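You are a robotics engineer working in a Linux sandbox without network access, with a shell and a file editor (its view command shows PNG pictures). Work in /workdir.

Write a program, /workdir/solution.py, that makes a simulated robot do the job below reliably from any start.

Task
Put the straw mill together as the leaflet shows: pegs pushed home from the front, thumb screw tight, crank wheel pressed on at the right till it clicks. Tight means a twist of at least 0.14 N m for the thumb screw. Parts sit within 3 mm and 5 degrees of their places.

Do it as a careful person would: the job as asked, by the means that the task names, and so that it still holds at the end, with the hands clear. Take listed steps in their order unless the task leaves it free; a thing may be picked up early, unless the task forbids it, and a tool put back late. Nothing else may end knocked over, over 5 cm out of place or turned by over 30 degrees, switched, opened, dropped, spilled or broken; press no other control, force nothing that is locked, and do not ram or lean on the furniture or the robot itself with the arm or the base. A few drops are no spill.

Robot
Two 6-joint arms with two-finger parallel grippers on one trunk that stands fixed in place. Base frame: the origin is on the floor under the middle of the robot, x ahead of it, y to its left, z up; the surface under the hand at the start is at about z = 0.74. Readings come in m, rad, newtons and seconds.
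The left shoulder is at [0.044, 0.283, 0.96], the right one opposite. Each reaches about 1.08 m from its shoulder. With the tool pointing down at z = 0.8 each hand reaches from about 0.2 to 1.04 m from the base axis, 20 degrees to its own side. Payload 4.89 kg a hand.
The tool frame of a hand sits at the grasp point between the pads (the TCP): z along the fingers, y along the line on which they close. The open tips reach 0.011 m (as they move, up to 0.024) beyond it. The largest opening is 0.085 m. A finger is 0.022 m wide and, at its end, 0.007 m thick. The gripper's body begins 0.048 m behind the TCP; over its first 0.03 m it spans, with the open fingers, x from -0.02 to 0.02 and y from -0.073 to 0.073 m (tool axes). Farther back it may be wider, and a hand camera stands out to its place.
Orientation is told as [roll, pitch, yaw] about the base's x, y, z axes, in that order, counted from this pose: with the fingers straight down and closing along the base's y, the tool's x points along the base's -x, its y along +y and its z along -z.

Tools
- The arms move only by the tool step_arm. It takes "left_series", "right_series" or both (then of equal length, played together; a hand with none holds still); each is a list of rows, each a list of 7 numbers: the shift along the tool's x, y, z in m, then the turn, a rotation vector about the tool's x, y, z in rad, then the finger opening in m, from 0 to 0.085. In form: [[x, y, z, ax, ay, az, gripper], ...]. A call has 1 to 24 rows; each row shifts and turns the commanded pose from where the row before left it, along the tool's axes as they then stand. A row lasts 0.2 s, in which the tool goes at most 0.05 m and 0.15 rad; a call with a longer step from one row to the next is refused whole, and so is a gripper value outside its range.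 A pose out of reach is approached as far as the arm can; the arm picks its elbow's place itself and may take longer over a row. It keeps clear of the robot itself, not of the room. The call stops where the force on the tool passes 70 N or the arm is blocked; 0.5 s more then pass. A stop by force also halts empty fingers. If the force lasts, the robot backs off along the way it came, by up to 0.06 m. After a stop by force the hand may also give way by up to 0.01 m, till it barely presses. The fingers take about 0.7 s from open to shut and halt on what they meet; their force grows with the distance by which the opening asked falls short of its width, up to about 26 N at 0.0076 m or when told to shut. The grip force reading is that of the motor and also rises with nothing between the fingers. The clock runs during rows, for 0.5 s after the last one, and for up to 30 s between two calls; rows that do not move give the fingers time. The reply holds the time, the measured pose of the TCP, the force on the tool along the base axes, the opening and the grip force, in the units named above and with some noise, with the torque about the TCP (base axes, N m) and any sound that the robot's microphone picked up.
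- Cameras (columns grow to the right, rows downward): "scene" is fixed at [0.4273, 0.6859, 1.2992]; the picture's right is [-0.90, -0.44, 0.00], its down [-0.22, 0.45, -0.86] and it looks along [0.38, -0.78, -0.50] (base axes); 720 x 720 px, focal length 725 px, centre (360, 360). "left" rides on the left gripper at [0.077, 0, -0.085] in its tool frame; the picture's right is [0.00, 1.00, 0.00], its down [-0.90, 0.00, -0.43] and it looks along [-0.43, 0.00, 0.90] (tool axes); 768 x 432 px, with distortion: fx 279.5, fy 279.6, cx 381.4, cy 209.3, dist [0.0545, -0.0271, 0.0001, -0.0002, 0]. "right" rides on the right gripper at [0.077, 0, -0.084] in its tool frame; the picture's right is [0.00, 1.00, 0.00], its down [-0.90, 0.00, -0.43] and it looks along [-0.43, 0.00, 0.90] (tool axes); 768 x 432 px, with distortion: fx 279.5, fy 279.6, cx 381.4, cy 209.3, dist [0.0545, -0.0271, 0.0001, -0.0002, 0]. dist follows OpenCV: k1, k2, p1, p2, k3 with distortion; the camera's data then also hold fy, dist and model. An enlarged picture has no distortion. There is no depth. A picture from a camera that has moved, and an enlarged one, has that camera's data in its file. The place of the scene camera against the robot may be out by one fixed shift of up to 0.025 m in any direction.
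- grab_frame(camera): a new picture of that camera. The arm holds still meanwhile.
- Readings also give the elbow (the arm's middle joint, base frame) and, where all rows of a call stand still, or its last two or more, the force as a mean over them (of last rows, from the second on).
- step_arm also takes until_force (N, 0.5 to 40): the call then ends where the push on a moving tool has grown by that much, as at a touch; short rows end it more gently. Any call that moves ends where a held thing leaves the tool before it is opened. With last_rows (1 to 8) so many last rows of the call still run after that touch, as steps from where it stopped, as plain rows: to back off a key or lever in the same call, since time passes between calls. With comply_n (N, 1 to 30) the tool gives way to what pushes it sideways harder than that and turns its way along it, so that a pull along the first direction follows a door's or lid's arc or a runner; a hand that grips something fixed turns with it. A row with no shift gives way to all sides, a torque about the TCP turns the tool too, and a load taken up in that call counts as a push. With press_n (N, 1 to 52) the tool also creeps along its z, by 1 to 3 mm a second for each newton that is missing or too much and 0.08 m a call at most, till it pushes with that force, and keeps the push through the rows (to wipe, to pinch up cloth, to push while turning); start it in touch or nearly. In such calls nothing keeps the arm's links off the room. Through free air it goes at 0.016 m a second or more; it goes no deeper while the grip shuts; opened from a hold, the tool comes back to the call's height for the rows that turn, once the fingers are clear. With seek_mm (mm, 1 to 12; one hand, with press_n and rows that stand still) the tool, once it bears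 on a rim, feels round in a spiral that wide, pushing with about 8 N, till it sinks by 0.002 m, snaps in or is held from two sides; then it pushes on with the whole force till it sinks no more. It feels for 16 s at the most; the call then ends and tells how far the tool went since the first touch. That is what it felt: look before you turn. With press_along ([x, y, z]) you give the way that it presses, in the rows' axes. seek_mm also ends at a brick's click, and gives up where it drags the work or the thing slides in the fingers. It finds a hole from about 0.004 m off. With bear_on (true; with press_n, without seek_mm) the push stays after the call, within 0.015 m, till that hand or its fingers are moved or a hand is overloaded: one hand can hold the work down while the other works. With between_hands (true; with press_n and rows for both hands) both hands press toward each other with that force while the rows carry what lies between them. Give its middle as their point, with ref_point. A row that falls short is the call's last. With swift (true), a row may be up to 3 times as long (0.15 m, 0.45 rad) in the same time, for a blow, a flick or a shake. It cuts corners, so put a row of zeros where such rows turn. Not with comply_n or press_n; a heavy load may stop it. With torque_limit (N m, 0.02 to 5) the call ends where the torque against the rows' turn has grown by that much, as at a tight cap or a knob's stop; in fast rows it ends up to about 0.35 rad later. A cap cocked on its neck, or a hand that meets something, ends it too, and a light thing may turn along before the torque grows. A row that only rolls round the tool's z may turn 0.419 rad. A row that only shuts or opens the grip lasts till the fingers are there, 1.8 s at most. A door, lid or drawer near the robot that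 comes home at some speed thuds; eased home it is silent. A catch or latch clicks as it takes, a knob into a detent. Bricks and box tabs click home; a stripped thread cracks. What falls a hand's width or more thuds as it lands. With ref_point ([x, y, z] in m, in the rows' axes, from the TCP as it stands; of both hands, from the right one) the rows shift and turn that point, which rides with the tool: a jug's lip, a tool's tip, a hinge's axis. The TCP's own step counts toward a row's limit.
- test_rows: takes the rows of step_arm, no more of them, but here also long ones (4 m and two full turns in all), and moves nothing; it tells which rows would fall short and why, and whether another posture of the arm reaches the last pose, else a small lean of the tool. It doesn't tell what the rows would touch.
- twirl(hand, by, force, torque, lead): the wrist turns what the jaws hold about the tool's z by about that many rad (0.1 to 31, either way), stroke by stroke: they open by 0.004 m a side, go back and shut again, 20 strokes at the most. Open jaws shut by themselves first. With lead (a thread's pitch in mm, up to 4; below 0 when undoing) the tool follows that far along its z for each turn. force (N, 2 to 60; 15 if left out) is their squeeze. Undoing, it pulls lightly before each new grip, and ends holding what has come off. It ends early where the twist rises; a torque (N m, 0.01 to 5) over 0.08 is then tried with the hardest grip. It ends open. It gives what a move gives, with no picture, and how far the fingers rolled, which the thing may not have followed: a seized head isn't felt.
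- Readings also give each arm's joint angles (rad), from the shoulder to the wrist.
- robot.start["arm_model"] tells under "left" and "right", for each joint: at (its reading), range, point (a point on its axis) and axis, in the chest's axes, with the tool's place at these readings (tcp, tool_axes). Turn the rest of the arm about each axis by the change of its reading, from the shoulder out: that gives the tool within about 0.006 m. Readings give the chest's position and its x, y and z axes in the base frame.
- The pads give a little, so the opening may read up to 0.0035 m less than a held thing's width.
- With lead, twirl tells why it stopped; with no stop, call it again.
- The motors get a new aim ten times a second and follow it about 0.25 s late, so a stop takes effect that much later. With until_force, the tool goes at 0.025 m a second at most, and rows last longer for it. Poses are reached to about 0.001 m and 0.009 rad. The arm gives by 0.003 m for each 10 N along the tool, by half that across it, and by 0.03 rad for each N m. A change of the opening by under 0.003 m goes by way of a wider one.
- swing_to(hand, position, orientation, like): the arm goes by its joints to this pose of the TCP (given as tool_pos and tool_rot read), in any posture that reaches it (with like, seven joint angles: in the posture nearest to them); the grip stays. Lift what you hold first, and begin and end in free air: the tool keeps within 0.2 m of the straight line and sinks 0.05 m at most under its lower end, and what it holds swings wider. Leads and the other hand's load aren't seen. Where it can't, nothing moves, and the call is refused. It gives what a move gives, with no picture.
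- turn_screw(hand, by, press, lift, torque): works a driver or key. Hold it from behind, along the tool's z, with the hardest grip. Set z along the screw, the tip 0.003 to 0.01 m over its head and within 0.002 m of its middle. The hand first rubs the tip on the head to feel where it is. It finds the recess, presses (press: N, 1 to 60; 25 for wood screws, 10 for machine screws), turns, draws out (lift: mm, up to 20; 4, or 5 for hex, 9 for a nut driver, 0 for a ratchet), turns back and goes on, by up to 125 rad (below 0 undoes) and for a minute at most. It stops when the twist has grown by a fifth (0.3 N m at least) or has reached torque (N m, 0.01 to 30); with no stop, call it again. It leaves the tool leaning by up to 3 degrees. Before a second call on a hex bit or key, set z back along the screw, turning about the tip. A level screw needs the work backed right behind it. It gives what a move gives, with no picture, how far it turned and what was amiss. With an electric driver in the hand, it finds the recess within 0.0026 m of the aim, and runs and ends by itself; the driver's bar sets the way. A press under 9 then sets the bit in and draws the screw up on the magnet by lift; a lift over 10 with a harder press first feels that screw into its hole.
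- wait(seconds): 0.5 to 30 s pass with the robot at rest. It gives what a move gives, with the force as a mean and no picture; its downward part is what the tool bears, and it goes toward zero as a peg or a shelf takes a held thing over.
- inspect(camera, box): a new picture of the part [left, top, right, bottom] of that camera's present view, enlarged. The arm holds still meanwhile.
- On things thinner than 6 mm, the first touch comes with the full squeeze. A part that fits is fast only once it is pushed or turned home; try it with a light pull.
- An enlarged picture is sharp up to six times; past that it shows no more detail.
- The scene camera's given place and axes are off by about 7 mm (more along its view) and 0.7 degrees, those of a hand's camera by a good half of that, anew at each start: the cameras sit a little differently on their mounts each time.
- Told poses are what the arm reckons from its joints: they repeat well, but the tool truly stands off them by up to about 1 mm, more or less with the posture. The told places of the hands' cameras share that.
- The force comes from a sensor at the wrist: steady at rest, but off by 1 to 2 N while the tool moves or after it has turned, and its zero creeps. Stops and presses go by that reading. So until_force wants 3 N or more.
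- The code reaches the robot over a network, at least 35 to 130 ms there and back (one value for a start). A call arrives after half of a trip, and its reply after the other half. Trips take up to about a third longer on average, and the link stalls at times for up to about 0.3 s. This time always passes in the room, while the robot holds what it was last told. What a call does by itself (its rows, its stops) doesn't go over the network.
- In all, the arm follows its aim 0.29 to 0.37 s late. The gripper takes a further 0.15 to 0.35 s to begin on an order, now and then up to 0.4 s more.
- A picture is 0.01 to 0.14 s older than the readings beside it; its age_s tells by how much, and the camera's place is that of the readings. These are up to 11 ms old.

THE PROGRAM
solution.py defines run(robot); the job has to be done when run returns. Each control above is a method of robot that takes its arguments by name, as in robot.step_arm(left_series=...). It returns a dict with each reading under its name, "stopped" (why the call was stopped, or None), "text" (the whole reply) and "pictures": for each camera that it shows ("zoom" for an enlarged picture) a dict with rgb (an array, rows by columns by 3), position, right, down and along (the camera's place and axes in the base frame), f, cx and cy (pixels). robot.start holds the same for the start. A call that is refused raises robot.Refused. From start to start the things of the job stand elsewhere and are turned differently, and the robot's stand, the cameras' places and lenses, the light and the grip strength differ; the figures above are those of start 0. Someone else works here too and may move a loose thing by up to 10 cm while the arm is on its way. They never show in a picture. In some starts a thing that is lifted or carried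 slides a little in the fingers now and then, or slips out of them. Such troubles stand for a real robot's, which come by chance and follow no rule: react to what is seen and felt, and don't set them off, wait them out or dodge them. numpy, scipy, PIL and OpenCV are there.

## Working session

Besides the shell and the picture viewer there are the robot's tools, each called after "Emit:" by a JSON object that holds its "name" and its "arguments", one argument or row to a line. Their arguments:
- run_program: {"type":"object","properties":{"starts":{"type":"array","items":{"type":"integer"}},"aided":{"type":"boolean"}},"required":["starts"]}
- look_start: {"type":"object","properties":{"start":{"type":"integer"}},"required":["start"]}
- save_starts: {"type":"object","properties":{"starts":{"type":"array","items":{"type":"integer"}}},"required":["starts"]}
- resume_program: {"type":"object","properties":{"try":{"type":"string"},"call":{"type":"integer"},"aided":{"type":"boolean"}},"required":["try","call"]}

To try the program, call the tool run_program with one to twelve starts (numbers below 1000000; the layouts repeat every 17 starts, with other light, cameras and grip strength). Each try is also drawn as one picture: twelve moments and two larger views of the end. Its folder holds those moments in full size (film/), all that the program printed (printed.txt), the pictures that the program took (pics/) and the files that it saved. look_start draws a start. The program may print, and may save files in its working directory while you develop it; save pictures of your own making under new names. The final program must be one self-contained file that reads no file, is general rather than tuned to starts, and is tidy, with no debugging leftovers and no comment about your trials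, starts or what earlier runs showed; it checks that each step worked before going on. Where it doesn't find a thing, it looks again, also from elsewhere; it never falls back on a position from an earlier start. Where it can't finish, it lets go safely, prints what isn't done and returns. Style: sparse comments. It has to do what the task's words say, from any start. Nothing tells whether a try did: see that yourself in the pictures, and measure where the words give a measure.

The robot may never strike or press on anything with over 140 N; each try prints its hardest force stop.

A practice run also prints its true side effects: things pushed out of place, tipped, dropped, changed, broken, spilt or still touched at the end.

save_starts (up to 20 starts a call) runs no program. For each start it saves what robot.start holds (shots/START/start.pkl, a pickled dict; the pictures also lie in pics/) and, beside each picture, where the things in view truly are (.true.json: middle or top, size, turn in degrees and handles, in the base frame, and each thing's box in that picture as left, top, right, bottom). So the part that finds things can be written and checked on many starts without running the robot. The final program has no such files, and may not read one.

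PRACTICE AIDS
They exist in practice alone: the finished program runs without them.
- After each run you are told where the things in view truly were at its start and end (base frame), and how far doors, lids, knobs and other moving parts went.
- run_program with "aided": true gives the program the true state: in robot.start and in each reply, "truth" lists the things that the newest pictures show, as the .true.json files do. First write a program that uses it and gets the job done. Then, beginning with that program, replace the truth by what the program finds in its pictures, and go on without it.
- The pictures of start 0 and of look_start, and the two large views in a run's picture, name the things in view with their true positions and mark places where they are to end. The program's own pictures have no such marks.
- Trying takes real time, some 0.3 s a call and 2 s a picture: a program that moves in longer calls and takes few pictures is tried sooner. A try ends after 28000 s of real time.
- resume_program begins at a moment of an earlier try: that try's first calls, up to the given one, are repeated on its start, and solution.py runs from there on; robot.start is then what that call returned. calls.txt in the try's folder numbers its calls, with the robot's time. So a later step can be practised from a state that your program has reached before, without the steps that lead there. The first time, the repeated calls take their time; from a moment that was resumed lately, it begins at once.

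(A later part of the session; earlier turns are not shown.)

```bash
cd /workdir && cat src/h_bench.py
```

```text
# ---------------------------------------------------------------- the bench

class Bench:
    """What stands on the table, and the looking that finds it."""

    def __init__(self, rig):
        self.rig, self.mill = rig, None
        self.fixtures, self.loose, self.mounted = [], [], {}
        self.clutter = np.zeros((0, 3))

    def things(self, but=None):
        return [b for b in (*self.fixtures, *self.mounted.values(), *self.loose) if b is not but]

    def obstacles(self, hand, but=None):
        other = self.rig.other(hand)
        held = [Body(other.load.kind, other.T @ inv(other.grip))] if other.load else []
        return Obstacles(self.things(but) + other.bodies() + held, self.clutter)

    def move(self, hand, goal):
        rows = route(hand, goal, self.obstacles(hand))
        if rows is None:
            raise Setback(f'no clear way for the {hand.side} arm')
        if not hand.play(rows):
            raise Setback(f'the {hand.side} arm was stopped on its way: {self.rig.state["stopped"]}')
        hand.resync(0.3)

    def park(self, hand):
        if norm(hand.T[:3, 3] - hand.home[:3, 3]) > 0.02:
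            self.move(hand, hand.home)

    def travel(self, hand, goal):
        self.park(self.rig.other(hand))
        self.move(hand, goal)

    def face(self, hand, target, distance, heading=0.0, lean=(0, 0), above=0.0):
        """Brings a hand's camera to bear on the target, if there is room for that."""
        obstacles = Obstacles(self.things(), self.clutter)
        for farther in (1, 1.15, 1.3, 1.5):
            for T in vantages(hand, target, distance * farther, heading, lean):
                if T[2, 3] > TABLE + above and obstacles.arm_gap(hand, T) > 0.025:
                    self.travel(hand, T)
                    return True
        return False

    def overlook(self, targets, heading=0.0):
        """Wide views of the targets from high above, each by the nearer hand."""
        views = []
        for hand in self.rig.hands:
            for target in targets:
                nearer = norm(target - hand.shoulder) <= norm(target - self.rig.other(hand).shoulder)
                if nearer and self.face(hand, target, 0.44, heading, above=0.32):
                    views.append(self.rig.photo(hand.side))
        return views

    def find_mill(self):
        views = []
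        for x, y in ((0.8, 0.12), (0.55, 0.2), (0.9, 0.4), (0.5, 0.5)):
            views += self.overlook(np.array([(x, -y, TABLE), (x, y, TABLE)]))
            chart = Chart(views, (0.3, -0.7), (1.2, 0.7), 5 * MM)
            for _, T in chart.search('mill', turned(Z, range(0, 180, 15)), 3):
                self.mill = Body('mill', T).loosen(T, (0.02, 0.02, MM), (0, 0, 0.2))
                fit(views, [self.mill], [self.mill.slack], blurs=(8, 5))
                if self.calibrate(views) > 0.75:
                    self.fixtures.append(self.mill)
                    return views
                for slack in [*self.rig.mounts.values(), *(v.slack for v in views)]:
                    slack.x = np.zeros(6)
        raise Setback("the mill's frame was not found")

    def calibrate(self, views, blurs=(4, 2.5, 1.5)):
        """Fits the mill together with the mounts of the hands' cameras."""
        slacks = [self.mill.slack] + [self.rig.mounts[h.side] for h in self.rig.hands]
        fit(views, [self.mill], slacks, blurs=blurs)
        fit(views, [self.mill], slacks + [v.slack for v in views], blurs=(1, 0.5, 0.3))
        return support(views, self.mill)[0]

    def align_scene(self):
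        for hand in self.rig.hands:
            hand.home = resting_pose(hand, self.rig.eye(None)[:3, 3], self.mill.middle)
        for hand in self.rig.hands:
            self.park(hand)
        wide, mount = self.rig.photo('scene'), self.rig.mounts['scene']
        for trace in trace_all([wide], [self.mill], [], MM):
            du, dv = trace.best_shift(40)
            mount.x[3:5] += dv / wide.f, -du / wide.f
        close = self.rig.shoot(None, apply(self.mill.T, self.mill.shape.corners), 0.02)
        fit([wide, close], [self.mill], [mount], blurs=(1.5, 1, 0.5, 0.3))
        note('scene', support([close], self.mill), mount.x * 1000)  #dbg
        return wide

    def find_leaflet(self, views):
        """The leaflet stands behind the mill and faces its front, which the bare frame does not tell."""
        M = self.mill.T
        chart = Chart(views, M[:2, 3] - 0.55, M[:2, 3] + 0.55, 7 * MM, [self.mill])
        slope = turn(X * np.radians(53.5))
        headings = turned(Z, [a + b for a in (0, 180) for b in range(-16, 17, 4)])
        found = []
        for score, T in chart.search('leaflet', [pose(R=M[:3, :3]) @ h @ slope for h in headings], 6):
            leaflet = Body('leaflet', T).loosen(T, (0.03, 0.03, 0.5 * MM), (0.01, 0, 0.1), T @ inv(slope))
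            fit(views, [leaflet], [leaflet.slack], [self.mill], (10, 6, 3, 1.5))
            found.append((score + support(views, leaflet, [self.mill], 1.0)[0], leaflet))
        score, leaflet = max(found, key=lambda f: f[0])
        note('leaflet', [round(f[0], 2) for f in found], leaflet.T[:2, 3])  #dbg
        if score < 0.9:
            return False
        if apply(inv(M), leaflet.middle)[1] < 0:
            self.mill.loosen(pose((TABLE - M[2, 3]) * Z) @ M @ turn(Z * np.pi), (0.01, 0.01, MM), (0, 0, 0.05))
        self.fixtures.append(leaflet)
        return True

    def around_mill(self, heading=0.0):
        spots = [(0.32, 0.12), (0.32, -0.12), (0.1, -0.2), (0.1, 0.2)]
        return self.overlook(apply(self.mill.T, [(s * x, y, 0) for s in (1, -1) for x, y in spots]), heading)

    def survey(self):
        views = self.find_mill() + self.around_mill()
        self.calibrate(views)
        scene = self.align_scene()
        if not self.find_leaflet(views + [scene]):
            views += self.overlook(apply(self.mill.T, [(x, y, 0) for x in (-0.2, 0.2) for y in (-0.35, 0.35)]))
            if not self.find_leaflet(views + [scene]):
                raise Setback('the leaflet was not found')
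        close = self.close_views()
        self.calibrate(views + close, (2.5, 1.5))
        note('calib', support(close, self.mill), len(close), self.mill.T[:3, 3] * 1000, *[self.rig.mounts[h.side].x * 1000 for h in self.rig.hands])  #dbg
        self.find(views, [step.kind for step in STEPS] + ['block'])
        self.map_table(views)

    def close_views(self):
        views, corners = [], apply(self.mill.T, self.mill.shape.corners)
        for hand in self.rig.hands:
            for heading, lean in ((-90, (15, 20)), (0, (35, 0)), (0, (0, 0)), (90, (15, -20))):
                if self.face(hand, self.mill.middle, 0.25, heading, lean):
                    views.append(self.rig.shoot(hand, corners, 0.02))
        return views

    def registered(self, views):
        """The views, with each camera's place adjusted to the mill as it shows in the picture."""
        for view in views:
            view.slack = Slack(1.5 * MM, 0.002)
        fit(views, [self.mill], [v.slack for v in views], self.things(), (1, 0.5, 0.25))
        return views

    def round_mill(self):
        views = self.close_views()
        return self.registered(views + [self.rig.shoot(None, apply(self.mill.T, self.mill.shape.corners), 0.02)])

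    def glance(self, hand, part):
        corners = apply(part.T, part.shape.corners)
        return self.registered([self.rig.shoot(hand, corners, 0.03), self.rig.shoot(None, corners, 0.05)])

    def search(self, kinds):
        """Looks the table over anew, from one side after another, until the first of these kinds is all there."""
        for heading in (0, 50, -50):
            views = self.around_mill(heading)
            self.loose = [part for part in self.loose if self.refit(views, part)]
            missing = collections.Counter(kinds) - collections.Counter(part.kind for part in self.loose)
            missing = self.find(views, list(missing.elements()), True)
            self.map_table(views)
            note('search', heading, missing)  #dbg
            if kinds[0] not in missing:
                return

    def extent(self):
        corners = apply(self.mill.T, list(itertools.product((-0.56, 0.56), (-0.34, 0.34), (0,))))
        return corners.min(0), corners.max(0)

    def chart(self, views):
        return Chart(views, *self.extent(), 2.5 * MM, self.things())

    def weigh(self, views, body):
        """Fits a guess to the nearest views, and returns the share of its edges that they bear out."""
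        views = [v for v in views if v.holds(v.project(body.middle), 20)]
        views = sorted(views, key=lambda v: norm(v.T[:3, 3] - body.middle) / v.f)[:6]
        fit(views, [body], [body.slack], self.things(), (3, 1.5, 0.6))
        share, samples = support(views, body, self.things())
        return share if samples > 60 else 0.0

    def lying(self, chart, kind, stances):
        """Bodies flat on the table that both the colours and the edges speak for, each with a score."""
        for score, T in chart.search(kind, [h @ s for s in stances for h in headings(kind, s)], 7):
            body = Body(kind, T).loosen(T, 5 * MM, (0.01, 0.01, 0.15))
            share = self.weigh(chart.views, body)
            if share > 0.62 and score > 0.3:
                yield share + score / 2, body

    def fallen(self, views, kind):
        """The same for bodies in any attitude and at any height."""
        starts = [self.mill.T @ G for step in STEPS if step.kind == kind for G in step.goals]
        for score, T in Volume(views, *self.extent(), self.things(), SHAPES[kind]).search(starts, 20):
            body = Body(kind, T).loosen(T, 5 * MM, 0.2)
            share = self.weigh(views, body)
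            yield share, score, body

    def find(self, views, kinds, any_stance=False):
        """Adds things of these kinds from the views, and returns the kinds that it did not find."""
        chart, missing = self.chart(views), list(kinds)
        found = [c for kind in sorted(set(kinds))
                 for c in self.lying(chart, kind, STANCES[kind][:None if any_stance else 1])]
        for score, body in sorted(found, key=lambda c: -c[0]):
            skin = apply(body.T, body.shape.skin)
            shared = max(np.mean(b.shape.distance(apply(inv(b.T), skin)) < -MM) for b in self.things()
                         if {b.kind, body.kind} != {'screw', 'block'})
            if body.kind in missing and shared < 0.1:
                note('found', body.kind, score, body.middle * 1000)  #dbg
                missing.remove(body.kind)
                (self.fixtures if body.kind == 'block' else self.loose).append(body)
                if 'roller' in body.kind and chart.bare(apply(body.T, [(0, -0.03, 0), (0, 0.03, 0)])).max() < 0.5:
                    self.fixtures.append(Body('cradle', pose((TABLE + 25 * MM - body.T[2, 3]) * Z) @ body.T))
        return missing

    def map_table(self, views):
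        """Notes how far the table goes, and takes whatever else hides its green top for a low obstacle."""
        chart = self.chart(views)
        bare = ndimage.binary_opening(chart.level(0)[0][0] > 0.7, iterations=6)
        top = cv2.fillConvexPoly(np.zeros(bare.shape, np.uint8), cv2.convexHull(np.argwhere(bare)[:, ::-1]), 1)
        inland = ndimage.distance_transform_edt(top) * chart.cell
        self.spots = np.dstack([chart.grid, inland])[::8, ::8].reshape(-1, 4)
        filled, layers = inland > 0.01, []
        for height in np.arange(5, 21, 5) * MM:
            colours, bare = chart.level(height)
            filled = ndimage.binary_opening(filled & (bare < 0.4) & (colours.sum(0) > 0.5), np.ones((4, 4)))
            layers.append(chart.grid[filled] + height * Z)
        self.clutter = np.vstack(layers)

    def stations(self, part, stances, count=4):
        """Free places to set the part down: spread out, away from the table's edge and within easy reach."""
        taken = cKDTree(Obstacles(self.things(part), self.clutter).points[::3, :2])
        spots, inland = self.spots[:, :3], self.spots[:, 3]
        room = np.minimum(taken.query(spots[:, :2])[0], inland - 0.01) - part.shape.radius
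        reach = np.max([norm(spots - h.shoulder) for h in self.rig.hands], axis=0)
        cost = np.where(room > 0.012, 2 * reach + norm(spots - part.middle) - 8 * np.minimum(room, 0.04), np.inf)
        places = []
        while count and cost.min() < np.inf:
            spot, count = spots[cost.argmin()], count - 1
            cramped = 2 * ramp(room[cost.argmin()], 0.04, 0.012)
            cost[norm(spots - spot) < 0.13] = np.inf
            for T in (h @ s for s in stances for h in turned(Z, range(0, 360, 30))):
                places.append(on_table(pose(spot - apply(T, part.shape.middle) * [1, 1, 0]) @ T, 1.5 + cramped))
        return places

    def at_rest(self, part):
        """The part's pose as it would lie on what is under it; None if it is too far from any such pose."""
        T, shape = part.T, part.shape
        if 'roller' in part.kind:
            T = T @ turn(X * -np.arctan2(T[2, 1], T[2, 2]))
        spins = turned(Z, range(360) if part.kind in SPINS else (0, 180)) + turned(Y, (90, 180, 270)) * (part.kind == 'peg')
        up = max(((stance @ S)[2, :3] for stance in STANCES[part.kind] for S in spins), key=lambda up: up @ T[2, :3])
        level = T @ pose(shape.middle) @ turn(np.cross(up, T[2, :3])) @ pose(-shape.middle)
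        floors = {'cradle': 5 * MM, 'block': 4 * MM, 'mill': 14 * MM}
        under = [floors[b.kind] for b in self.fixtures
                 if b.kind in floors and (np.abs(apply(inv(b.T), part.middle)) < b.shape.hi)[:2].all()]
        level[2, 3] += TABLE + max(under, default=0) - apply(level, shape.corners)[:, 2].min()
        return level if norm(apply(level - T, shape.corners)).max() < 4.5 * MM else None

    def refit(self, views, part):
        """Fits a loose part afresh. Tells whether it is there."""
        level = self.at_rest(part)
        if level is None:
            part.loosen(part.T, MM, 0.02)
        else:
            part.loosen(level, (5 * MM, 5 * MM, 0.3 * MM), (0.005, 0.005, 0.15))
        before = part.T
        fit(views, [part], [part.slack], self.things(), (3, 1.5, 0.7, 0.3))
        note('  refit', part.kind, support(views, part, self.things()), level is None and 'FREE' or '', part.slack.x * 1000); len(views) > 1 or show(views[0], [part], self.things())  #dbg
        part.loosen(part.T if part.kind == 'wheel' else spun(part.kind, part.T, before), 0, 0)
        if part.kind == 'bridge':
            self.tell_top(views, part)
        return support(views, part, self.things())[0] > 0.65

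    def tell_top(self, views, bridge):
        """Only the nut shows which way up the bridge lies."""
        flipped = Body('bridge', bridge.T @ pose(2 * bridge.shape.middle, rot(X * np.pi)))
        (a, n), (b, m) = (support(views, body, self.things(bridge), 0.25) for body in (bridge, flipped))
        note('  top', (a - 0.6) * n, (b - 0.6) * m)  #dbg
        if (b - 0.6) * m > (a - 0.6) * n + 4:
            bridge.loosen(flipped.T, 0, 0)

    def relocate(self, hand, part):
        if not self.refit([self.rig.shoot(hand, apply(part.T, part.shape.corners), 0.015)], part):
            self.loose.remove(part)
            raise Setback(f'the {part.kind} is not where it was')

    def seize(self, part, leg):
        hand, opening = leg.hand, leg.hand.opening
        hand.set_opening(leg.width - 0.012 - 0.4 * MM * abs(leg.skew))
        note('  closed', hand.width * 1000, float(hand.read('gripper_force')), hand.force, (inv(part.T @ leg.grip) @ hand.T)[:3, 3] * 1000)  #dbg
        if not -(4 + 0.4 * abs(leg.skew)) * MM < hand.width - leg.width < 2 * MM:
            hand.set_opening(opening)
            raise Setback(f'the fingers did not close on the {part.kind} as they should')
        self.loose = [b for b in self.loose if b is not part]
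        hand.load, hand.grip = part, inv(part.T) @ hand.T

    def sight(self, hand, spot=None):
        """Fits the held part and, near the given spot, the mill as this hand sees it. Returns the mill's pose."""
        part, T, pads = hand.load, hand.T @ inv(hand.grip), hand.T @ pose(0.016 * Z)
        part.loosen(T, 0, 0)
        mill, points = Body('mill', self.mill.T), apply(T, part.shape.corners)
        others = self.things(self.mill) + [mill, part]
        snapshot(self, 'sight', hand, spot)  #dbg
        if spot is None:
            views = [self.rig.shoot(hand, points)]
        else:
            points = np.vstack([points, spot])
            views = [self.rig.shoot(hand, points, 0.04), self.rig.shoot(None, points, 0.05)]
            mill.loosen(mill.T, MM, 0.003, pose(spot))
            views[1].slack = Slack(2 * MM, 0.002)
            fit(views, [mill], [mill.slack, views[1].slack], others, (1, 0.5, 0.25))

        def refine(start, freedom):
            part.loosen(start, np.array([freedom, 1, freedom]) * 0.5 * MM, np.array([1, freedom, 1]) * 0.005, pads)
            fit(views, [part], [part.slack], others)
            return support(views, part, others)[0], part.T

        if support(views, part, others)[1] < 25:
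            note('  blind')  #dbg
            return mill.T
        share, found = refine(T, 1 if spot is None else 4)
        if share < 0.8:
            slid = [pads @ pose(np.array([x, 0, z]) * MM) @ A @ inv(pads) @ T for A in turned(Y, range(-30, 31, 5))
                    for x, z in ((0, 0), (-5, 0), (5, 0), (0, -5), (0, 5))]
            slid.sort(key=lambda S: -support(views, part.loosen(S, 0, 0), others, 1.5)[0])
            other = max((refine(S, 8) for S in slid[:4]), key=lambda pair: pair[0])
            note('  slid?', share, other[0])  #dbg
            if other[0] > share + 0.04:
                share, found = other
        part.loosen(found, 0, 0)
        note('  sight', part.kind, *[support([v], part, others) for v in views], (inv(pads) @ found @ inv(T) @ pads)[:3, 3] * 1000, rotvec(inv(pads) @ found @ inv(T) @ pads) * 1000, *([] if spot is None else ['mill', *[support([v], mill, others) for v in views], mill.slack.x[:3] * 1000])); [show(v, [part, mill], others) for v in views]  #dbg
        if share < 0.55:
            raise Setback(f'the {part.kind} is not seen in the fingers')
        hand.grip = inv(part.T) @ hand.T
        return mill.T

    def examine(self, views, part):
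        """Fits a part in the mill. Tells whether it is well seen; if not, its pose is left as it was."""
        T = part.T
        part.loosen(T, 2 * MM, 0.04)
        fit(views, [part], [part.slack], self.things(), (2, 1, 0.5, 0.25))
        share, samples = support(views, part, self.things())
        note('  examine', part.kind, share, samples, (inv(self.mill.T) @ part.T)[:3, 3] * 1000, np.degrees(part.slack.x[3:] @ self.mill.T[:3, :3])); len(views) > 2 or [show(v, [part, self.mill], self.things()) for v in views]  #dbg
        seen = share > 0.7 and samples > 60
        part.loosen(part.T if seen else T, 0, 0)
        return seen
```

```bash
cd /workdir && cat src/c_fit.py src/d_find.py
```

```text
# ---------------------------------------------------------------- fitting models to pictures

class Slack:
    """A small unknown shift and turn, with the spread that each component is expected to have."""

    def __init__(self, shift, angle):
        self.sigma = np.r_[np.broadcast_to(shift, 3), np.broadcast_to(angle, 3)] + 1e-7
        self.x = np.zeros(6)

    @property
    def T(self):
        return pose(self.x[:3], rot(self.x[3:]))


class Body:
    """A shape at a pose, which a fit may change about a pivot."""

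    def __init__(self, kind, T, shape=None):
        self.kind, self.shape = kind, shape or SHAPES[kind]
        self.loosen(T, 0, 0)

    def loosen(self, T, shift, angle, pivot=None):
        self.pivot = pose(apply(T, self.shape.middle)) if pivot is None else pivot
        self.rest, self.slack = inv(self.pivot) @ T, Slack(shift, angle)
        return self

    @property
    def T(self):
        return self.pivot @ self.slack.T @ self.rest

    @property
    def middle(self):
        return apply(self.T, self.shape.middle)


class View:
    """An undistorted picture with its camera, and the parts of the robot that screen it."""

    def __init__(self, picture, mount, screens=()):
        self.rgb = cv2.GaussianBlur(picture['rgb'].astype(np.float32), (0, 0), 0.8)
        self.f, self.centre = picture['f'], np.array([picture['cx'], picture['cy']]) - 0.5
        self.size = np.array(self.rgb.shape[1::-1])
        self.told = camera_pose(picture)
        self.mount, self.slack = mount, Slack(0.4 * MM, 0.0012)
        self.screens = list(screens)

    @property
    def T(self):
        return self.told @ self.mount.T @ self.slack.T

    def project(self, P):
        C = apply(inv(self.T), P)
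        return self.f * C[..., :2] / np.maximum(C[..., 2:], 1e-3) + self.centre

    def holds(self, uv, margin=2):
        return ((uv > margin) & (uv < self.size - 1 - margin)).all(-1)

    def hits(self, P, bodies, grow):
        """For each body: the sight lines to the points that pass near it, and where they meet its solids."""
        eye = self.T[:3, 3]
        rays = unit(P - eye)
        for b in list(bodies) + self.screens:
            T = b.T
            near = np.flatnonzero(norm(np.cross(rays, apply(T, b.shape.middle) - eye)) < b.shape.radius + grow)
            if len(near):
                yield b, near, b.shape.cast(apply(inv(T), eye), (P[near] - eye) @ T[:3, :3], grow)

    def hidden(self, P, bodies):
        mask = np.zeros(len(P), bool)
        for _, near, hits in self.hits(P, bodies, 0.5 * MM):
            mask[near] |= hits.min(0) < 1
        return mask

    def render(self, bodies, grow):
        """The depth and the name of the colour that the bodies would show, in a coarse picture."""
        uv = np.stack(np.meshgrid(*(np.arange(1.5, n, 4) for n in self.size)), -1)
        P = apply(self.T, np.dstack([(uv - self.centre) / self.f, np.ones(uv.shape[:2])]).reshape(-1, 3))
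        depth, colour = np.full(len(P), 9, np.float32), np.full(len(P), 'green')
        for b, near, hits in self.hits(P, bodies, grow):
            front = hits.min(0) < depth[near]
            depth[near[front]] = hits.min(0)[front]
            colour[near[front]] = np.array([s.colour for s in b.shape.solids])[hits.argmin(0)[front]]
        return depth.reshape(uv.shape[:2]), colour.reshape(uv.shape[:2])

    def enlarged(self, coarse):
        return cv2.resize(coarse.astype(np.float32), tuple(map(int, self.size)), interpolation=cv2.INTER_NEAREST)


def camera_pose(picture):
    U, _, V = np.linalg.svd(np.array([picture['right'], picture['down'], picture['along']]).T)
    return pose(picture['position'], U @ V)


def sample(image, uv):
    uv = uv.astype(np.float32)
    return cv2.remap(image, uv[..., 0], uv[..., 1], cv2.INTER_LINEAR, borderMode=cv2.BORDER_REPLICATE)


class Trace:
    """The visible edges of a body in a view, and the picture's edges within a reach (in metres) of them."""
    PEAKS = 4

    def __init__(self, view, body, others, reach):
        self.view, self.body = view, body
        T = body.T
        P, D, weight = body.shape.outline(apply(inv(T), view.T[:3, 3]))
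        W = apply(T, P)
        uv = view.project(W)
        along = (view.project(W + D @ T[:3, :3].T * 1e-4) - uv) / 1e-4
        scale = view.f / np.maximum(apply(inv(view.T), W)[:, 2], 1e-3)
        keep = view.holds(uv, 5) & (norm(along) > 0.25 * scale)
        keep[keep] = ~view.hidden(W[keep], [o for o in others if o is not body])
        self.P, self.uv, self.weight, self.scale = P[keep], uv[keep], weight[keep], scale[keep]
        if not keep.any():
            return
        along = unit(along[keep])
        self.normal = along[:, ::-1] * [1, -1]
        n = int(np.clip(reach * np.median(self.scale), 4, 60)) + 2
        steps = np.arange(-n, n + 1.0)
        line = self.uv[:, None] + steps[None, :, None] * self.normal[:, None]
        colour = sum(sample(view.rgb, line + k * along[:, None]) for k in (-1.5, 0, 1.5)) / 3
        slope = (colour[:, 2:] - colour[:, :-2]) / 2
        level = cv2.blur(colour, (7, 1), borderType=cv2.BORDER_REPLICATE)[:, 1:-1] + 8
        bright = (slope * unit(level)).sum(-1)
        g = np.sqrt(bright ** 2 + 6 * np.maximum((slope ** 2).sum(-1) - bright ** 2, 0))
        a, b, c = g[:, :-2], g[:, 1:-1], g[:, 2:]
        strength = np.where((b > a) & (b >= c), b / (norm(level[:, 1:-1]) + 30), 0)
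        place = steps[2:-2] + 0.5 * (a - c) / np.minimum(a - 2 * b + c, -1e-6)
        best = np.argsort(-strength, axis=1)[:, :self.PEAKS]
        self.found = np.take_along_axis(place, best, 1)
        self.strength = np.clip((np.take_along_axis(strength, best, 1) - 0.018) / 0.07, 0, 1.5)

    def best_shift(self, reach):
        """The shift, of up to so many pixels, that lays the outline on the strongest edges."""
        rgb, uv, normal = self.view.rgb, self.uv[::3], self.normal[::3]
        slopes = [g / (norm(rgb)[..., None] + 40) for g in np.gradient(rgb, axis=(1, 0))]
        shifts = np.array(list(itertools.product(range(-reach, reach + 1), repeat=2)))
        across = sum(sample(g, uv + shifts[:, None]) * n[:, None] for g, n in zip(slopes, normal.T))
        return shifts[np.minimum(norm(across), 0.12).mean(1).argmax()]

    def match(self, blur):
        """Each sample's offset in pixels to its likeliest edge, the belief in it, and the sample's place."""
        W = apply(self.body.T, self.P)
        gap = self.found - ((self.view.project(W) - self.uv) * self.normal).sum(1)[:, None]
        width = np.maximum(blur * self.scale, 1.0)[:, None]
        belief = self.strength * np.exp(-0.5 * (gap / width) ** 2)
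        best = belief.argmax(1)[:, None]
        return np.take_along_axis(gap, best, 1)[:, 0], np.minimum(belief.max(1), 1), W

    def equations(self, blur):
        gap, belief, W = self.match(blur)
        camera = self.view.T
        C = apply(inv(camera), W)
        g = np.c_[self.normal, -(self.normal * C[:, :2]).sum(1) / C[:, 2]] * (self.view.f / C[:, 2:])
        by_camera = -np.c_[g, np.cross(C, g)]
        pivot = self.body.pivot
        g = g @ camera[:3, :3].T @ pivot[:3, :3]
        by_body = np.c_[g, np.cross(apply(inv(pivot), W) - self.body.slack.x[:3], g)]
        noise = np.hypot(1.0, max(blur, 0.4 * MM) * self.scale)
        terms = [(self.view.mount, by_camera), (self.view.slack, by_camera), (self.body.slack, by_body)]
        return terms, gap, belief * self.weight / noise ** 2


def trace_all(views, bodies, others, reach):
    everything = list(bodies) + [o for o in others if o not in bodies]
    traces = [Trace(v, b, everything, reach) for v in views for b in bodies]
    return [t for t in traces if len(t.P)]


def fit(views, bodies, slacks, others=(), blurs=(2.0, 1.0, 0.5, 0.25)):
    """Adjusts the given slacks until the bodies' edges lie on those of the pictures; blurs are in mm."""
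    index = {id(s): 6 * i for i, s in enumerate(slacks)}
    prior = np.concatenate([s.sigma for s in slacks]) ** -2.0
    for blur in np.array(blurs) * MM:
        traces = trace_all(views, bodies, others, 3 * blur)
        for _ in range(6):
            H, b = np.diag(prior), -prior * np.concatenate([s.x for s in slacks])
            for t in traces:
                terms, gap, weight = t.equations(blur)
                terms = [(index[id(s)], J) for s, J in terms if id(s) in index]
                if terms:
                    k = np.concatenate([np.arange(i, i + 6) for i, _ in terms])
                    J = np.hstack([J for _, J in terms])
                    H[np.ix_(k, k)] += J.T @ (J * weight[:, None])
                    b[k] += J.T @ (gap * weight)
            for s, step in zip(slacks, np.linalg.solve(H, b).reshape(-1, 6)):
                s.x = s.x + step


def support(views, body, others=(), blur=0.4):
    """The share of the body's visible edges that the pictures bear out, and the number of samples."""
    traces = trace_all(views, [body], others, 3 * blur * MM)
    if not traces:
        return 0.0, 0
    belief = np.concatenate([t.match(blur * MM)[1] for t in traces])
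    weight = np.concatenate([t.weight for t in traces])
    return float(np.minimum(2 * belief, 1) @ weight / weight.sum()), len(weight)


# ---------------------------------------------------------------- finding things

COLOURS = ('green', 'red', 'dark', 'wood', 'pale', 'brass', 'white', 'steel')


def ramp(v, a, b):
    return np.clip((v - a) / (b - a), 0, 1)


def band(v, a, b, c, d):
    return np.minimum(ramp(v, a, b), ramp(v, d, c))


def colour_maps(rgb):
    """How well each pixel goes with each of COLOURS; the green table top sets white balance and brightness."""
    r, g, b = np.moveaxis(rgb, -1, 0)
    table = (g > 1.08 * r) & (g > 1.03 * b) & (g > 45)
    ref = np.median(rgb[table], 0) if table.mean() > 0.03 else np.array([100, 130, 104])
    tint = np.clip(np.sqrt(1.03 * ref[0] / ref[2]), 0.9, 1.1)
    hsv = cv2.cvtColor((rgb * [1 / tint, 1, tint] / ref[1]).astype(np.float32), cv2.COLOR_RGB2HSV)
    h, s, v = np.moveaxis(hsv, -1, 0)
    h = (h + 60) % 360 - 60
    tinted = ramp(s, 0.08, 0.16) * ramp(v, 0.1, 0.2)
    green = band(h, 75, 95, 165, 185) * ramp(s, 0.06, 0.12) * ramp(v, 0.15, 0.3)
    return np.dstack([
        green,
        band(h, -30, -20, 13, 19) * ramp(s, 0.2, 0.35) * tinted,
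        band(h, 0, 10, 34, 50) * ramp(v, 1.4, 1.05) * tinted,
        band(h, 20, 27, 44, 54) * ramp(v, 0.5, 0.95) * ramp(s, 0.9, 0.7) * tinted,
        band(h, 34, 41, 58, 68) * ramp(v, 0.8, 1.15) * ramp(s, 0.75, 0.55) * tinted,
        band(h, 36, 43, 68, 80) * ramp(s, 0.4, 0.65) * tinted,
        ramp(s, 0.22, 0.14) * ramp(v, 0.95, 1.2) * (1 - green),
        (1 - green) * ramp(s, 0.5, 0.25)]).astype(np.float32)


class Chart:
    """What several views say about the colour at each place of level planes above the table."""

    def __init__(self, views, lo, hi, cell, screens=()):
        self.views, self.cell, self.levels = views, cell, {}
        ticks = [np.arange(a, b, cell) for a, b in zip(lo[:2], hi[:2])]
        self.grid = np.stack(np.meshgrid(*ticks, [TABLE], indexing='ij'), -1)[:, :, 0]
        self.maps = []
        for v in views:
            clear = v.enlarged(v.render(screens, 2 * MM)[0] > 2)[..., None]
            self.maps.append(np.uint8(255 * np.dstack([colour_maps(v.rgb) * clear, clear])))

    def level(self, height):
        """The mean of each colour over the views, and whether any view sees the table through the place."""
        key = int(round(height / (5 * MM)))
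        if key not in self.levels:
            total, bare = 0, 0
            for v, maps in zip(self.views, self.maps):
                uv = v.project(self.grid + key * 5 * MM * Z)
                seen = sample(maps, uv) * v.holds(uv)[..., None] / np.float32(255)
                total, bare = total + seen, np.maximum(bare, seen[..., 0])
            self.levels[key] = np.moveaxis(total[..., :-1] / np.maximum(total[..., -1:], 1), -1, 0).copy(), bare
        return self.levels[key]

    def bare(self, points):
        cells = np.round((points - self.grid[0, 0])[:, :2] / self.cell).astype(int)
        return self.level(5 * MM)[1][tuple(np.clip(cells, 0, np.array(self.grid.shape[:2]) - 1).T)]

    def score(self, shape, T):
        """For each place: how well the shape's top, and a margin round it, go with the colours there."""
        n = int((shape.radius + norm(shape.middle)) / self.cell) + 5
        ticks = np.arange(-n, n + 1) * self.cell
        starts = np.stack(np.meshgrid(ticks, ticks, [1.0], indexing='ij'), -1)[:, :, 0]
        hits = shape.cast(apply(inv(T), starts), np.broadcast_to(-T[2, :3], starts.shape))
        inside = np.isfinite(hits.min(0))
        away, nearest = ndimage.distance_transform_edt(~inside, return_indices=True)
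        owner, margin = hits.argmin(0)[tuple(nearest)], (away > 1) & (away < 3.5)
        masks = {}
        for k in np.unique(owner):
            height = 5 * MM * round(np.mean(1 - hits[k][inside & (owner == k)]) / (5 * MM))
            key = height, COLOURS.index(shape.solids[k].colour)
            masks[key] = masks.get(key, False) | (owner == k)
        contrast = inside / inside.sum() - 0.5 * margin / margin.sum()
        bare = np.maximum(self.level(0)[1], self.level(min(masks)[0])[1])
        total = correlate(bare, 0.5 * margin / margin.sum())
        for (height, colour), mask in masks.items():
            colours = self.level(height)[0]
            total += correlate(colours[colour], contrast * mask) - correlate(colours[0], 0.5 * inside * mask / inside.sum())
        return total / 1.5

    def search(self, kind, poses, count):
        """The best places for a shape in any of the given poses, as pairs of score and pose."""
        scores = np.array([self.score(SHAPES[kind], T) for T in poses])
        best, found = scores.max(0), []
        for _ in range(count):
            i, j = np.unravel_index(best.argmax(), best.shape)
            found.append((float(best[i, j]), pose(self.grid[i, j]) @ poses[scores[:, i, j].argmax()]))
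            best[norm(self.grid - self.grid[i, j]) < 0.025] = -1
        return found


def correlate(image, kernel):
    return cv2.filter2D(image, -1, kernel.astype(np.float32), borderType=cv2.BORDER_CONSTANT)


class Volume:
    """For a part that may have fallen any way: how well the pictures go with its colours in each cell of space."""
    CELL, HEIGHT, LOW = 3 * MM, 0.21, 0.085

    def __init__(self, views, lo, hi, known, shape):
        self.shape, self.origin = shape, np.r_[lo[:2], TABLE - self.CELL]
        self.colours = sorted({s.colour for s in shape.solids})
        size = (np.r_[(hi - lo)[:2], self.HEIGHT] / self.CELL).astype(int)
        x, y, z = (o + k * self.CELL for o, k in zip(self.origin, np.indices(size, sparse=True)))
        mill = known[0].middle
        cells = np.int16(np.argwhere((z > TABLE) & ((z < TABLE + self.LOW) | (np.hypot(x - mill[0], y - mill[1]) < 0.13))))
        total = np.zeros((len(cells), len(self.colours) + 1), np.float32)
        for view in views:
            maps = self.evidence(view, known)
            for k in np.array_split(np.arange(len(cells)), len(cells) // 30000 + 1):
                P = self.origin + cells[k] * self.CELL
                uv = view.project(P)
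                seen = sample(maps, uv[None])[0]
                visible = view.holds(uv) & (apply(inv(view.T), P)[:, 2] < seen[:, -1])
                total[k] += np.c_[seen[:, :-1], visible] * visible[:, None]
            hopeful = total[:, :-1].max(1) > -7
            cells, total = cells[hopeful], total[hopeful]
        P, gain = self.origin + cells * self.CELL, total[:, :-1] / (total[:, -1:] + 2)
        for b in known:
            near = np.flatnonzero(norm(P - b.middle) < b.shape.radius)
            gain[near[b.shape.distance(apply(inv(b.T), P[near])) < -MM]] = -1
        self.field = np.full((*size, len(self.colours)), -1, np.float16)
        self.field[tuple(cells.T)] = np.maximum(gain, -1)
        self.field[:, :, 1] = -0.2
        self.seeds = P[gain.max(1) > 0.35]

    def evidence(self, view, known):
        """How much better each pixel goes with each colour than with what is known to be there, and that depth."""
        maps, (depth, expected) = dict(zip(COLOURS, cv2.split(colour_maps(view.rgb)))), view.render(known, 0.0)
        explained = maps['steel'] * (1 - maps['white'])
        maps['white'] = np.maximum(maps['steel'], 0.6)
        for colour in COLOURS:
            explained = np.maximum(explained, maps[colour] * view.enlarged(ndimage.binary_dilation(expected == colour)))
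        gain = np.dstack([np.maximum(maps[colour], 0.4) - explained for colour in self.colours])
        return np.dstack([np.minimum(gain, 5 * gain), view.enlarged(depth)])

    def search(self, starts, count):
        """Lets a swarm of poses climb to where the part fills such cells and a shell round it does not."""
        rng, shape = np.random.default_rng(len(self.seeds)), self.shape
        P = rng.uniform(shape.lo - 8 * MM, shape.hi + 8 * MM, (9000, 3))
        gap = shape.distance(P)
        P = np.vstack([P[(gap > -3 * MM) & (gap < -MM)][:80], P[(gap > 4 * MM) & (gap < 7 * MM)][:60]])
        colour = np.array([self.colours.index(s.colour) for s in shape.solids])[shape.distances(P).argmin(0)]

        def score(places, turns):
            W = (P - shape.middle) @ turns.as_matrix().transpose(0, 2, 1) + places[:, None]
            cells = np.clip(((W - self.origin) / self.CELL + 0.5).astype(int), 0, np.array(self.field.shape[:3]) - 1)
            gain = self.field[(*np.moveaxis(cells, -1, 0), colour)].astype(np.float32)
            return gain[:, :80].mean(1) - gain[:, 80:].clip(0).mean(1)

        if not len(self.seeds):
            return []
        places = np.vstack([rng.choice(self.seeds, 12000)] + [apply(T, shape.middle) for T in starts])
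        turns = np.vstack([rng.normal(size=(12000, 4))] + [Rotation.from_matrix(T[:3, :3]).as_quat() for T in starts])
        best = score(places, Rotation.from_quat(turns))
        for step, rounds, rivals in ((12 * MM, 25, 100), (7 * MM, 40, 40), (4 * MM, 50, 20), (2 * MM, 50, 12)):
            for _ in range(rounds):
                moved = places + rng.normal(0, step / 2, places.shape)
                swung = Rotation.from_quat(turns) * Rotation.from_rotvec(rng.normal(0, step / 2, places.shape) / reach(shape))
                scores = score(moved, swung)
                k = scores > best
                places[k], turns[k], best[k] = moved[k], swung.as_quat()[k], scores[k]
            k = leaders(places, best, rivals)[:rivals * 25]
            places, turns, best = places[k], turns[k], best[k]
        found = []
        for gain, place, R in zip(best, places, Rotation.from_quat(turns).as_matrix()):
            T = pose(place, R) @ pose(-shape.middle)
            near = [inv(other) @ T for _, other in found if norm(apply(other, shape.middle) - place) < 0.06]
            if len(near) < 5 and all(shape.distance(apply(A, shape.corners)).max() > 4 * MM for A in near):
                found.append((gain, T))
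        return found[:count]


def reach(shape):
    half = (shape.hi - shape.lo) / 2
    return np.sqrt(half @ half - half ** 2)


def leaders(places, scores, count):
    """The indices of the few best in each small region, the best first."""
    taken, kept = collections.Counter(), []
    for k in np.argsort(-scores):
        region = tuple(places[k] // 0.04)
        taken[region] += 1
        if taken[region] <= count:
            kept.append(k)
    return kept
```

```bash
cd /workdir && cat src/e_arm.py src/f_paths.py
```

```text
# ---------------------------------------------------------------- the arms

class Setback(Exception):
    """A step did not go as it should."""


def tip_reach(width):
    """How far the finger tips stand beyond the TCP at this opening."""
    return np.sqrt(0.0571 ** 2 - (width / 2 - 0.0052) ** 2) - 0.0328


def gripper(width):
    return gripper_shape(int(round(width / MM)))


@functools.lru_cache(None)
def gripper_shape(width):
    w, t, bow = width / 2, tip_reach(width * MM) / MM, 61.5 + 0.135 * width
    boxes = [((-11, 11), (w, w + 7), (t - 38, t)),
             ((-8, 8), (w + 7, w + 13.5), (t - 42, t - 6)),
             ((-13.5, 13.5), (w, w + 20), (t - 58, t - 38)),
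             ((-9, 9), (w + 20, w + 31), (t - 58, t - 43)),
             ((-9, 9), (w + 20, (w + 31 + bow) / 2), (t - 75, t - 52)),
             ((-9, 9), (40, bow), (-95, t - 70)),
             ((-17.5, 17.5), (min(w, 14), w + 8), (-60, t - 58)),
             ((-17.5, 17.5), (-35, 35), (-72, -49)),
             ((-19.5, 19.5), (-42.5, 42.5), (-103, -72))]
    solids = [b for xs, ys, zs in boxes for b in mirrored(xs, ys, zs, 'black')]
    solids += [Round(Z, (-195, -103), 38, 'black'), Round(Z, (-103, -70), (38, 20), 'black'),
               Box((-54, -30), (-16.5, 16.5), (-121, -84), 'black'),
               Slanted((80, 0, -99.5), -25.5, (-13, 13), (-13, 13), (-13, 13), 'black'),
               Slanted((80, 0, -99.5), -25.5, (-52, -13), (-5, 5), (-6, 4.5), 'black')]
    return Shape(solids, pitch=8.0)


def segment_distance(P, a, b):
    k = np.clip((P - a) @ (b - a) / ((b - a) @ (b - a)), 0, 1)
    return norm(P - a - k[:, None] * (b - a))


class Hand:
    """One arm: its kinematics (the left arm mirrors the right), its readings and its moves."""
    LINK = 0.047

    def __init__(self, rig, side):
        self.rig, self.side = rig, side
        self.mirror = np.array([1.0, 1.0 if side == 'right' else -1.0, 1.0])
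        model = rig.state['arm_model'][side]
        p, axes = np.array(model['point']), np.array(model['axis'])
        self.shoulder = p[0] + rig.state['chest position']
        self.upper, self.fore = norm(np.cross(p[3] - p[0], axes[1])), norm(np.cross(p[4] - p[3], axes[1]))
        self.offset, self.wrist = abs((p[5] - p[0]) @ axes[1]), abs((p[6] - p[5]) @ axes[5])
        self.length = abs((model['tcp'] - p[5]) @ axes[6])
        self.limits = np.delete(model['range'], 2, 0) + [0.08, -0.08]
        self.limits[2, 0], self.limits[4] = 0.14, (0.45, np.pi - 0.45)
        self.camera = inv(self.T) @ camera_pose(rig.state['pictures'][side])
        self.home = pose(self.shoulder + self.mirror * [0.44, 0.0, 0.12], DOWN)
        self.aim, self.opening, self.load, self.grip = self.T, OPEN, None, None

    def read(self, name):
        return np.array(self.rig.state[f'{self.side}_{name}'], float)

    @property
    def T(self):
        return pose(self.read('tool_pos'), Rotation.from_euler('xyz', self.read('tool_rot')).as_matrix() @ DOWN)

    @property
    def q(self):
        return np.delete(self.read('joint angles'), 2)

    @property
    def width(self):
        return float(self.read('width'))

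    @property
    def force(self):
        return self.read('ft_force')

    def ik(self, T, strict=True):
        """Joint angles for any array of poses; NaN where a pose is out of reach."""
        x, y, z = (T[..., :3, k] * self.mirror * self.mirror[k] for k in range(3))
        W = (T[..., :3, 3] - self.shoulder) * self.mirror - self.length * z
        with np.errstate(invalid='ignore'):
            pan = np.arctan2(W[..., 1], W[..., 0]) - np.arcsin(self.offset / norm(W[..., :2]))
            out = np.stack([np.cos(pan), np.sin(pan), 0 * pan], -1)
            side = np.cross(Z, out)
            link = unit(np.cross(z, side))
            V = W - self.wrist * link
            u, v = (V * out).sum(-1), V[..., 2]
            elbow = np.arccos((u * u + v * v - self.upper ** 2 - self.fore ** 2) / (2 * self.upper * self.fore))
            lift = np.arctan2(u, v) - np.arctan2(self.fore * np.sin(elbow), self.upper + self.fore * np.cos(elbow))
            pitch = np.arctan2(-link[..., 2], (link * out).sum(-1))
            q = np.stack([pan, lift, elbow, lift + elbow - pitch, np.arccos((z * side).sum(-1)),
                          np.arctan2((y * link).sum(-1), -(x * link).sum(-1))], -1)
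            good = ((q > self.limits[:, 0]) & (q < self.limits[:, 1])).all(-1) & (pitch > -1.6) & (pitch < 1.1)
        return np.where(good[..., None], q, np.nan) if strict else q

    def chain(self, q):
        """The tool's pose and the arm's links, as pairs of end points."""
        out = np.array([np.cos(q[0]), np.sin(q[0]), 0])
        side = np.array([-out[1], out[0], 0])
        pitch = q[1] + q[2] - q[3]
        link, down = out * np.cos(pitch) - Z * np.sin(pitch), -out * np.sin(pitch) - Z * np.cos(pitch)
        z, b = side * np.cos(q[4]) + down * np.sin(q[4]), side * np.sin(q[4]) - down * np.cos(q[4])
        x, y = b * np.sin(q[5]) - link * np.cos(q[5]), b * np.cos(q[5]) + link * np.sin(q[5])
        elbow = self.upper * (out * np.sin(q[1]) + Z * np.cos(q[1]))
        w1 = elbow + self.fore * (out * np.sin(q[1] + q[2]) + Z * np.cos(q[1] + q[2]))
        w2 = w1 + self.offset * side
        w3 = w2 + self.wrist * link
        links = [(elbow, w1), (w1 - 0.02 * side, w2), (w2 - 0.025 * link, w3), (w3 - 0.025 * z, w3 + 0.04 * z)]
        R = np.array([x, y, z]).T * np.outer(self.mirror, self.mirror)
        return pose(self.shoulder + (w3 + self.length * z) * self.mirror, R), self.shoulder + np.array(links) * self.mirror

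    def bodies(self):
        """The gripper and the links where they stand now."""
        found = [Body('gripper', self.T, gripper(self.width))]
        for a, b in self.chain(self.q)[1]:
            R = Rotation.align_vectors([b - a], [Z])[0].as_matrix()
            tube = Round(Z, (-40, norm(b - a) / MM + 40), 45, 'black')
            found.append(Body('link', pose(a, R), Shape([tube], pitch=15.0)))
        return found

    def play(self, poses, **options):
        """Runs through the poses, a row for each. Tells whether it got to the end unstopped."""
        while poses:
            rows, aims = [], [self.aim]
            for T in np.array_split(np.array(poses), -(-len(poses) // 24))[0]:
                step = inv(aims[-1]) @ T
                row = np.round([*step[:3, 3], *rotvec(step), self.opening], 4)
                rows.append(row.tolist())
                aims.append(aims[-1] @ pose(row[:3], rot(row[3:6])))
            stopped = self.rig.call('step_arm', **{f'{self.side}_series': rows}, **options)['stopped'] or ''
            done, self.aim, here = len(rows), aims[-1], self.T
            if stopped:
                passed = [(k, T) for k in range(done) for T in straight(aims[k], aims[k + 1], 0.3 * MM, 0.005)]
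                done, self.aim = min(passed, key=lambda p: np.dot(offset(p[1], here), (1, 0.1)))
                self.resync(0.0)
            lost = 'left the tool' in stopped
            if self.load and (lost or self.width < self.opening + 1.5 * MM):
                kind, self.load, self.rig.dropped_at = self.load.kind, None, here[:3, 3]
                raise Setback(f'the {kind} slipped out of the fingers')
            if stopped and not lost:
                return False
            poses = poses[done:]
        return True

    def resync(self, share=1.0):
        """Rows count from the commanded pose, which is never told: draws its estimate toward the measured pose."""
        T, A = self.T, self.aim
        if not within(T, A, 2.5 * MM, 0.03):
            share = 1.0
        self.aim = pose(A[:3, 3] + share * (T - A)[:3, 3], A[:3, :3] @ rot(share * rotvec(inv(A) @ T)))

    def line(self, T, step=0.015, **options):
        still = [] if 'until_force' in options else [T]
        return self.play(straight(self.aim, T, step) + still, **options)

    def shift(self, by, step=0.01, **options):
        return self.line(pose(by) @ self.aim, step, **options)

    def set_opening(self, width):
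        self.opening = float(np.clip(width, 0, OPEN))
        self.play([self.aim] * 3)


def straight(A, B, step, angle=0.1):
    d, w = B[:3, 3] - A[:3, 3], rotvec(inv(A) @ B)
    n = int(max(norm(d) / step, norm(w) / angle)) + 1
    return [pose(A[:3, 3] + d * k / n, A[:3, :3] @ rot(w * k / n)) for k in range(1, n + 1)]


class Rig:
    """The robot with its latest readings, and its cameras with the errors of their mounts."""

    def __init__(self, robot):
        self.robot, self.state = robot, dict(robot.start)
        self.heard, self.dropped_at = '', None
        self.lenses = dict(robot.start['pictures'])
        self.mounts = {name: Slack(0.015, 0.015) if name == 'scene' else Slack(0.006, 0.01) for name in self.lenses}
        self.hands = [Hand(self, 'right'), Hand(self, 'left')]

    def call(self, name, **arguments):
        try:
            reply = getattr(self.robot, name)(**arguments)
        except self.robot.Refused as refusal:
            raise Setback(f'{name} was refused: {refusal}')
        self.state.update(reply)
        self.heard += str(reply.get('heard', ''))
        return reply

    @property
    def clicked(self):
        return 'click' in self.heard or 'snap' in self.heard

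    def other(self, hand):
        return self.hands[hand is self.hands[0]]

    def photo(self, camera, box=None):
        rows, columns = self.lenses[camera]['rgb'].shape[:2]
        wide = [0, 0, columns, rows] if camera == 'scene' else [0.13 * columns, 0, 0.87 * columns, 0.74 * rows]
        picture = self.call('inspect', camera=camera, box=[int(v) for v in box or wide])['pictures']['zoom']
        return View(picture, self.mounts[camera], [b for h in self.hands for b in h.bodies()])

    def eye(self, hand):
        if hand is None:
            return camera_pose(self.lenses['scene']) @ self.mounts['scene'].T
        return hand.T @ hand.camera @ self.mounts[hand.side].T

    def shoot(self, hand, points, border=0.01):
        """An enlarged picture of the points by a hand's camera or, with no hand, by the scene camera."""
        camera = hand.side if hand else 'scene'
        lens = self.lenses[camera]
        size = np.array(lens['rgb'].shape[1::-1])
        C = apply(inv(self.eye(hand)), points)
        scale = lens['f'] / np.maximum(C[:, 2:], 0.02)
        lo = np.clip(((C[:, :2] - border) * scale).min(0) + [lens['cx'], lens['cy']], 0, size)
        hi = np.clip(((C[:, :2] + border) * scale).max(0) + [lens['cx'], lens['cy']], 0, size)
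        half = size * max(((hi - lo) / size).max(), 1 / 6) / 2
        middle = np.clip((lo + hi) / 2, half, size - half)
        return self.photo(camera, [*(middle - half), *(middle + half)])



# ---------------------------------------------------------------- moving clear of things

class Obstacles:
    """Points on all that an arm has to keep clear of."""

    def __init__(self, bodies, points):
        P = np.vstack([points] + [apply(b.T, b.shape.skin) for b in bodies])
        self.points = P[P[:, 2] > TABLE + 2 * MM]
        self.tall = P[P[:, 2] > TABLE + 0.04][::5]

    def nearest(self, shape, T, far=0.04):
        """The distance of the point nearest to the shape, and that point."""
        P, corners = self.points, apply(T, shape.corners)
        for k, lo, hi in zip(range(3), corners.min(0) - far, corners.max(0) + far):
            P = P[(P[:, k] > lo) & (P[:, k] < hi)]
        gaps = shape.distance(apply(inv(T), P))
        return (gaps.min(), P[gaps.argmin()]) if (gaps < far).any() else (far, None)

    def gap(self, shape, T):
        return min(self.nearest(shape, T)[0], apply(T, shape.corners)[:, 2].min() - TABLE)

    def link_gap(self, hand, q):
        links = hand.chain(q)[1]
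        gaps = [segment_distance(self.tall, a, b).min(initial=1.0) for a, b in links]
        return min(*gaps, links[..., 2].min() - TABLE - 0.04) - hand.LINK

    def arm_gap(self, hand, T):
        """The least distance of the arm and its load from anything; negative where the pose is out of reach."""
        q = hand.ik(T)
        if np.isnan(q[0]):
            return -1.0
        solids = [(gripper(hand.width), T)] + ([(hand.load.shape, T @ inv(hand.grip))] if hand.load else [])
        return min(self.link_gap(hand, q), *(self.gap(*solid) for solid in solids))


def raised(hand, T, level):
    """The pose lifted to the level; as far as the arm's reach demands, it leans outward and is drawn in."""
    if level <= T[2, 3]:
        return T
    out, place = unit((T[:3, 3] - hand.shoulder) * [1, 1, 0]), np.r_[T[:2, 3], level]
    poses = np.array([pose(place - out * 0.01 * max(k - 8, 0), rot(np.cross(out, Z) * 0.025 * min(k, 8)) @ T[:3, :3])
                      for k in range(40)])
    return poses[(hand.ik(poses)[:, 2] > 0.3).argmax()]


def sweep(hand, A, B):
    """Poses from A to B that turn as the joints would and, where that is in reach, keep to the straight line."""
    qa, qb = hand.ik(np.array([A, B]), strict=False)
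    if np.isnan(qa + qb).any():
        return straight(A, B, 0.02)
    n = int(max(norm(B[:3, 3] - A[:3, 3]) / 0.02, np.abs(qb - qa).max() / 0.1)) + 1
    shares = np.arange(1, n) / n
    arcs = [hand.chain(qa + (qb - qa) * k)[0] for k in shares]
    line = [pose(A[:3, 3] + (B - A)[:3, 3] * k, T[:3, :3]) for k, T in zip(shares, arcs)]
    smooth = np.abs(np.diff(hand.ik(np.array(line + [B])), axis=0, prepend=[qa])).max() < 0.3
    return (line if smooth else arcs) + [B]


def route(hand, goal, obstacles):
    """The best of the ways at several heights, as rows that slow down near things; None if none is clear."""
    start, best, lowest = hand.aim, None, np.inf
    least = min(0.008, *(obstacles.arm_gap(hand, T) - 1.5 * MM for T in (start, goal)))
    for rise in (0, 0.03, 0.06, 0.1, 0.14, 0.19, 0.25, 0.32):
        cost = 6 * rise
        if cost > lowest:
            break
        level = min(start[2, 3], goal[2, 3]) + rise
        corners = [start, raised(hand, start, level), raised(hand, goal, level), goal]
        poses = [T for A, B in zip(corners, corners[1:]) if not np.allclose(A, B) for T in sweep(hand, A, B)] or [goal]
        gaps = list(itertools.takewhile(lambda gap: gap > least, (obstacles.arm_gap(hand, T) for T in poses)))
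        cost += np.sum(np.clip(1 - np.array(gaps) / 0.025, 0, 3) ** 2)
        if len(gaps) == len(poses) and cost < lowest:
            best, lowest = paced([start] + poses, np.clip(gaps, 0.008, 0.025 if hand.load else 0.04)), cost
    return best


def paced(poses, steps):
    """Rows along the poses with the given step lengths, easing in and out."""
    poses = np.array(poses)
    turns = Rotation.from_matrix(poses[:, :3, :3])
    rows = np.maximum(norm(np.diff(poses[:, :3, 3], axis=0)) / steps, (turns[:-1].inv() * turns[1:]).magnitude() / 0.13)
    clock = np.r_[0, np.cumsum(rows + 1e-6)]
    ticks = np.cumsum(np.convolve(np.ones(int(clock[-1]) + 1), np.ones(3)))
    ticks = np.minimum(ticks / ticks[-1] * clock[-1], clock[-1])
    places = np.array([np.interp(ticks, clock, poses[:, k, 3]) for k in range(3)]).T
    return [pose(p, R) for p, R in zip(places, Slerp(clock, turns)(ticks).as_matrix())]


def vantages(hand, target, distance, heading=0.0, lean=(0, 0)):
    """Tool poses that show the target beside the fingers; the later ones lean outward, for more reach."""
    out = unit((target - hand.shoulder) * [1, 1, 0])
    upright = rot(Z * (np.arctan2(out[1], out[0]) + np.radians(heading))) @ DOWN
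    sight = hand.camera[:3, 3] + distance * unit(np.array([-0.27, 0, 1]))
    for more in range(0, 50, 5):
        R = rot(np.cross(out, Z) * np.radians(lean[0] + more) + out * np.radians(lean[1])) @ upright
        T = pose(target - R @ sight, R)
        if hand.ik(T)[2] > 0.5:
            yield T


def resting_pose(hand, eye, target):
    """A pose to wait in that keeps the arm out of the sight from the eye to the target."""
    def clearance(T):
        points = [apply(T, gripper(OPEN).corners)] + [spread(a, b, 0.02) for a, b in hand.chain(hand.ik(T))[1]]
        return min(segment_distance(np.vstack(points), eye, target).min(), 0.11)

    spots = [(x, y, z) for z in (0.12, 0.04, 0.22) for y in (0, -0.12, 0.1) for x in (0.44, 0.34)]
    poses = [pose(hand.shoulder + hand.mirror * spot, DOWN) for spot in spots]
    return max((T for T in poses if not np.isnan(hand.ik(T)[0])), key=clearance)
```

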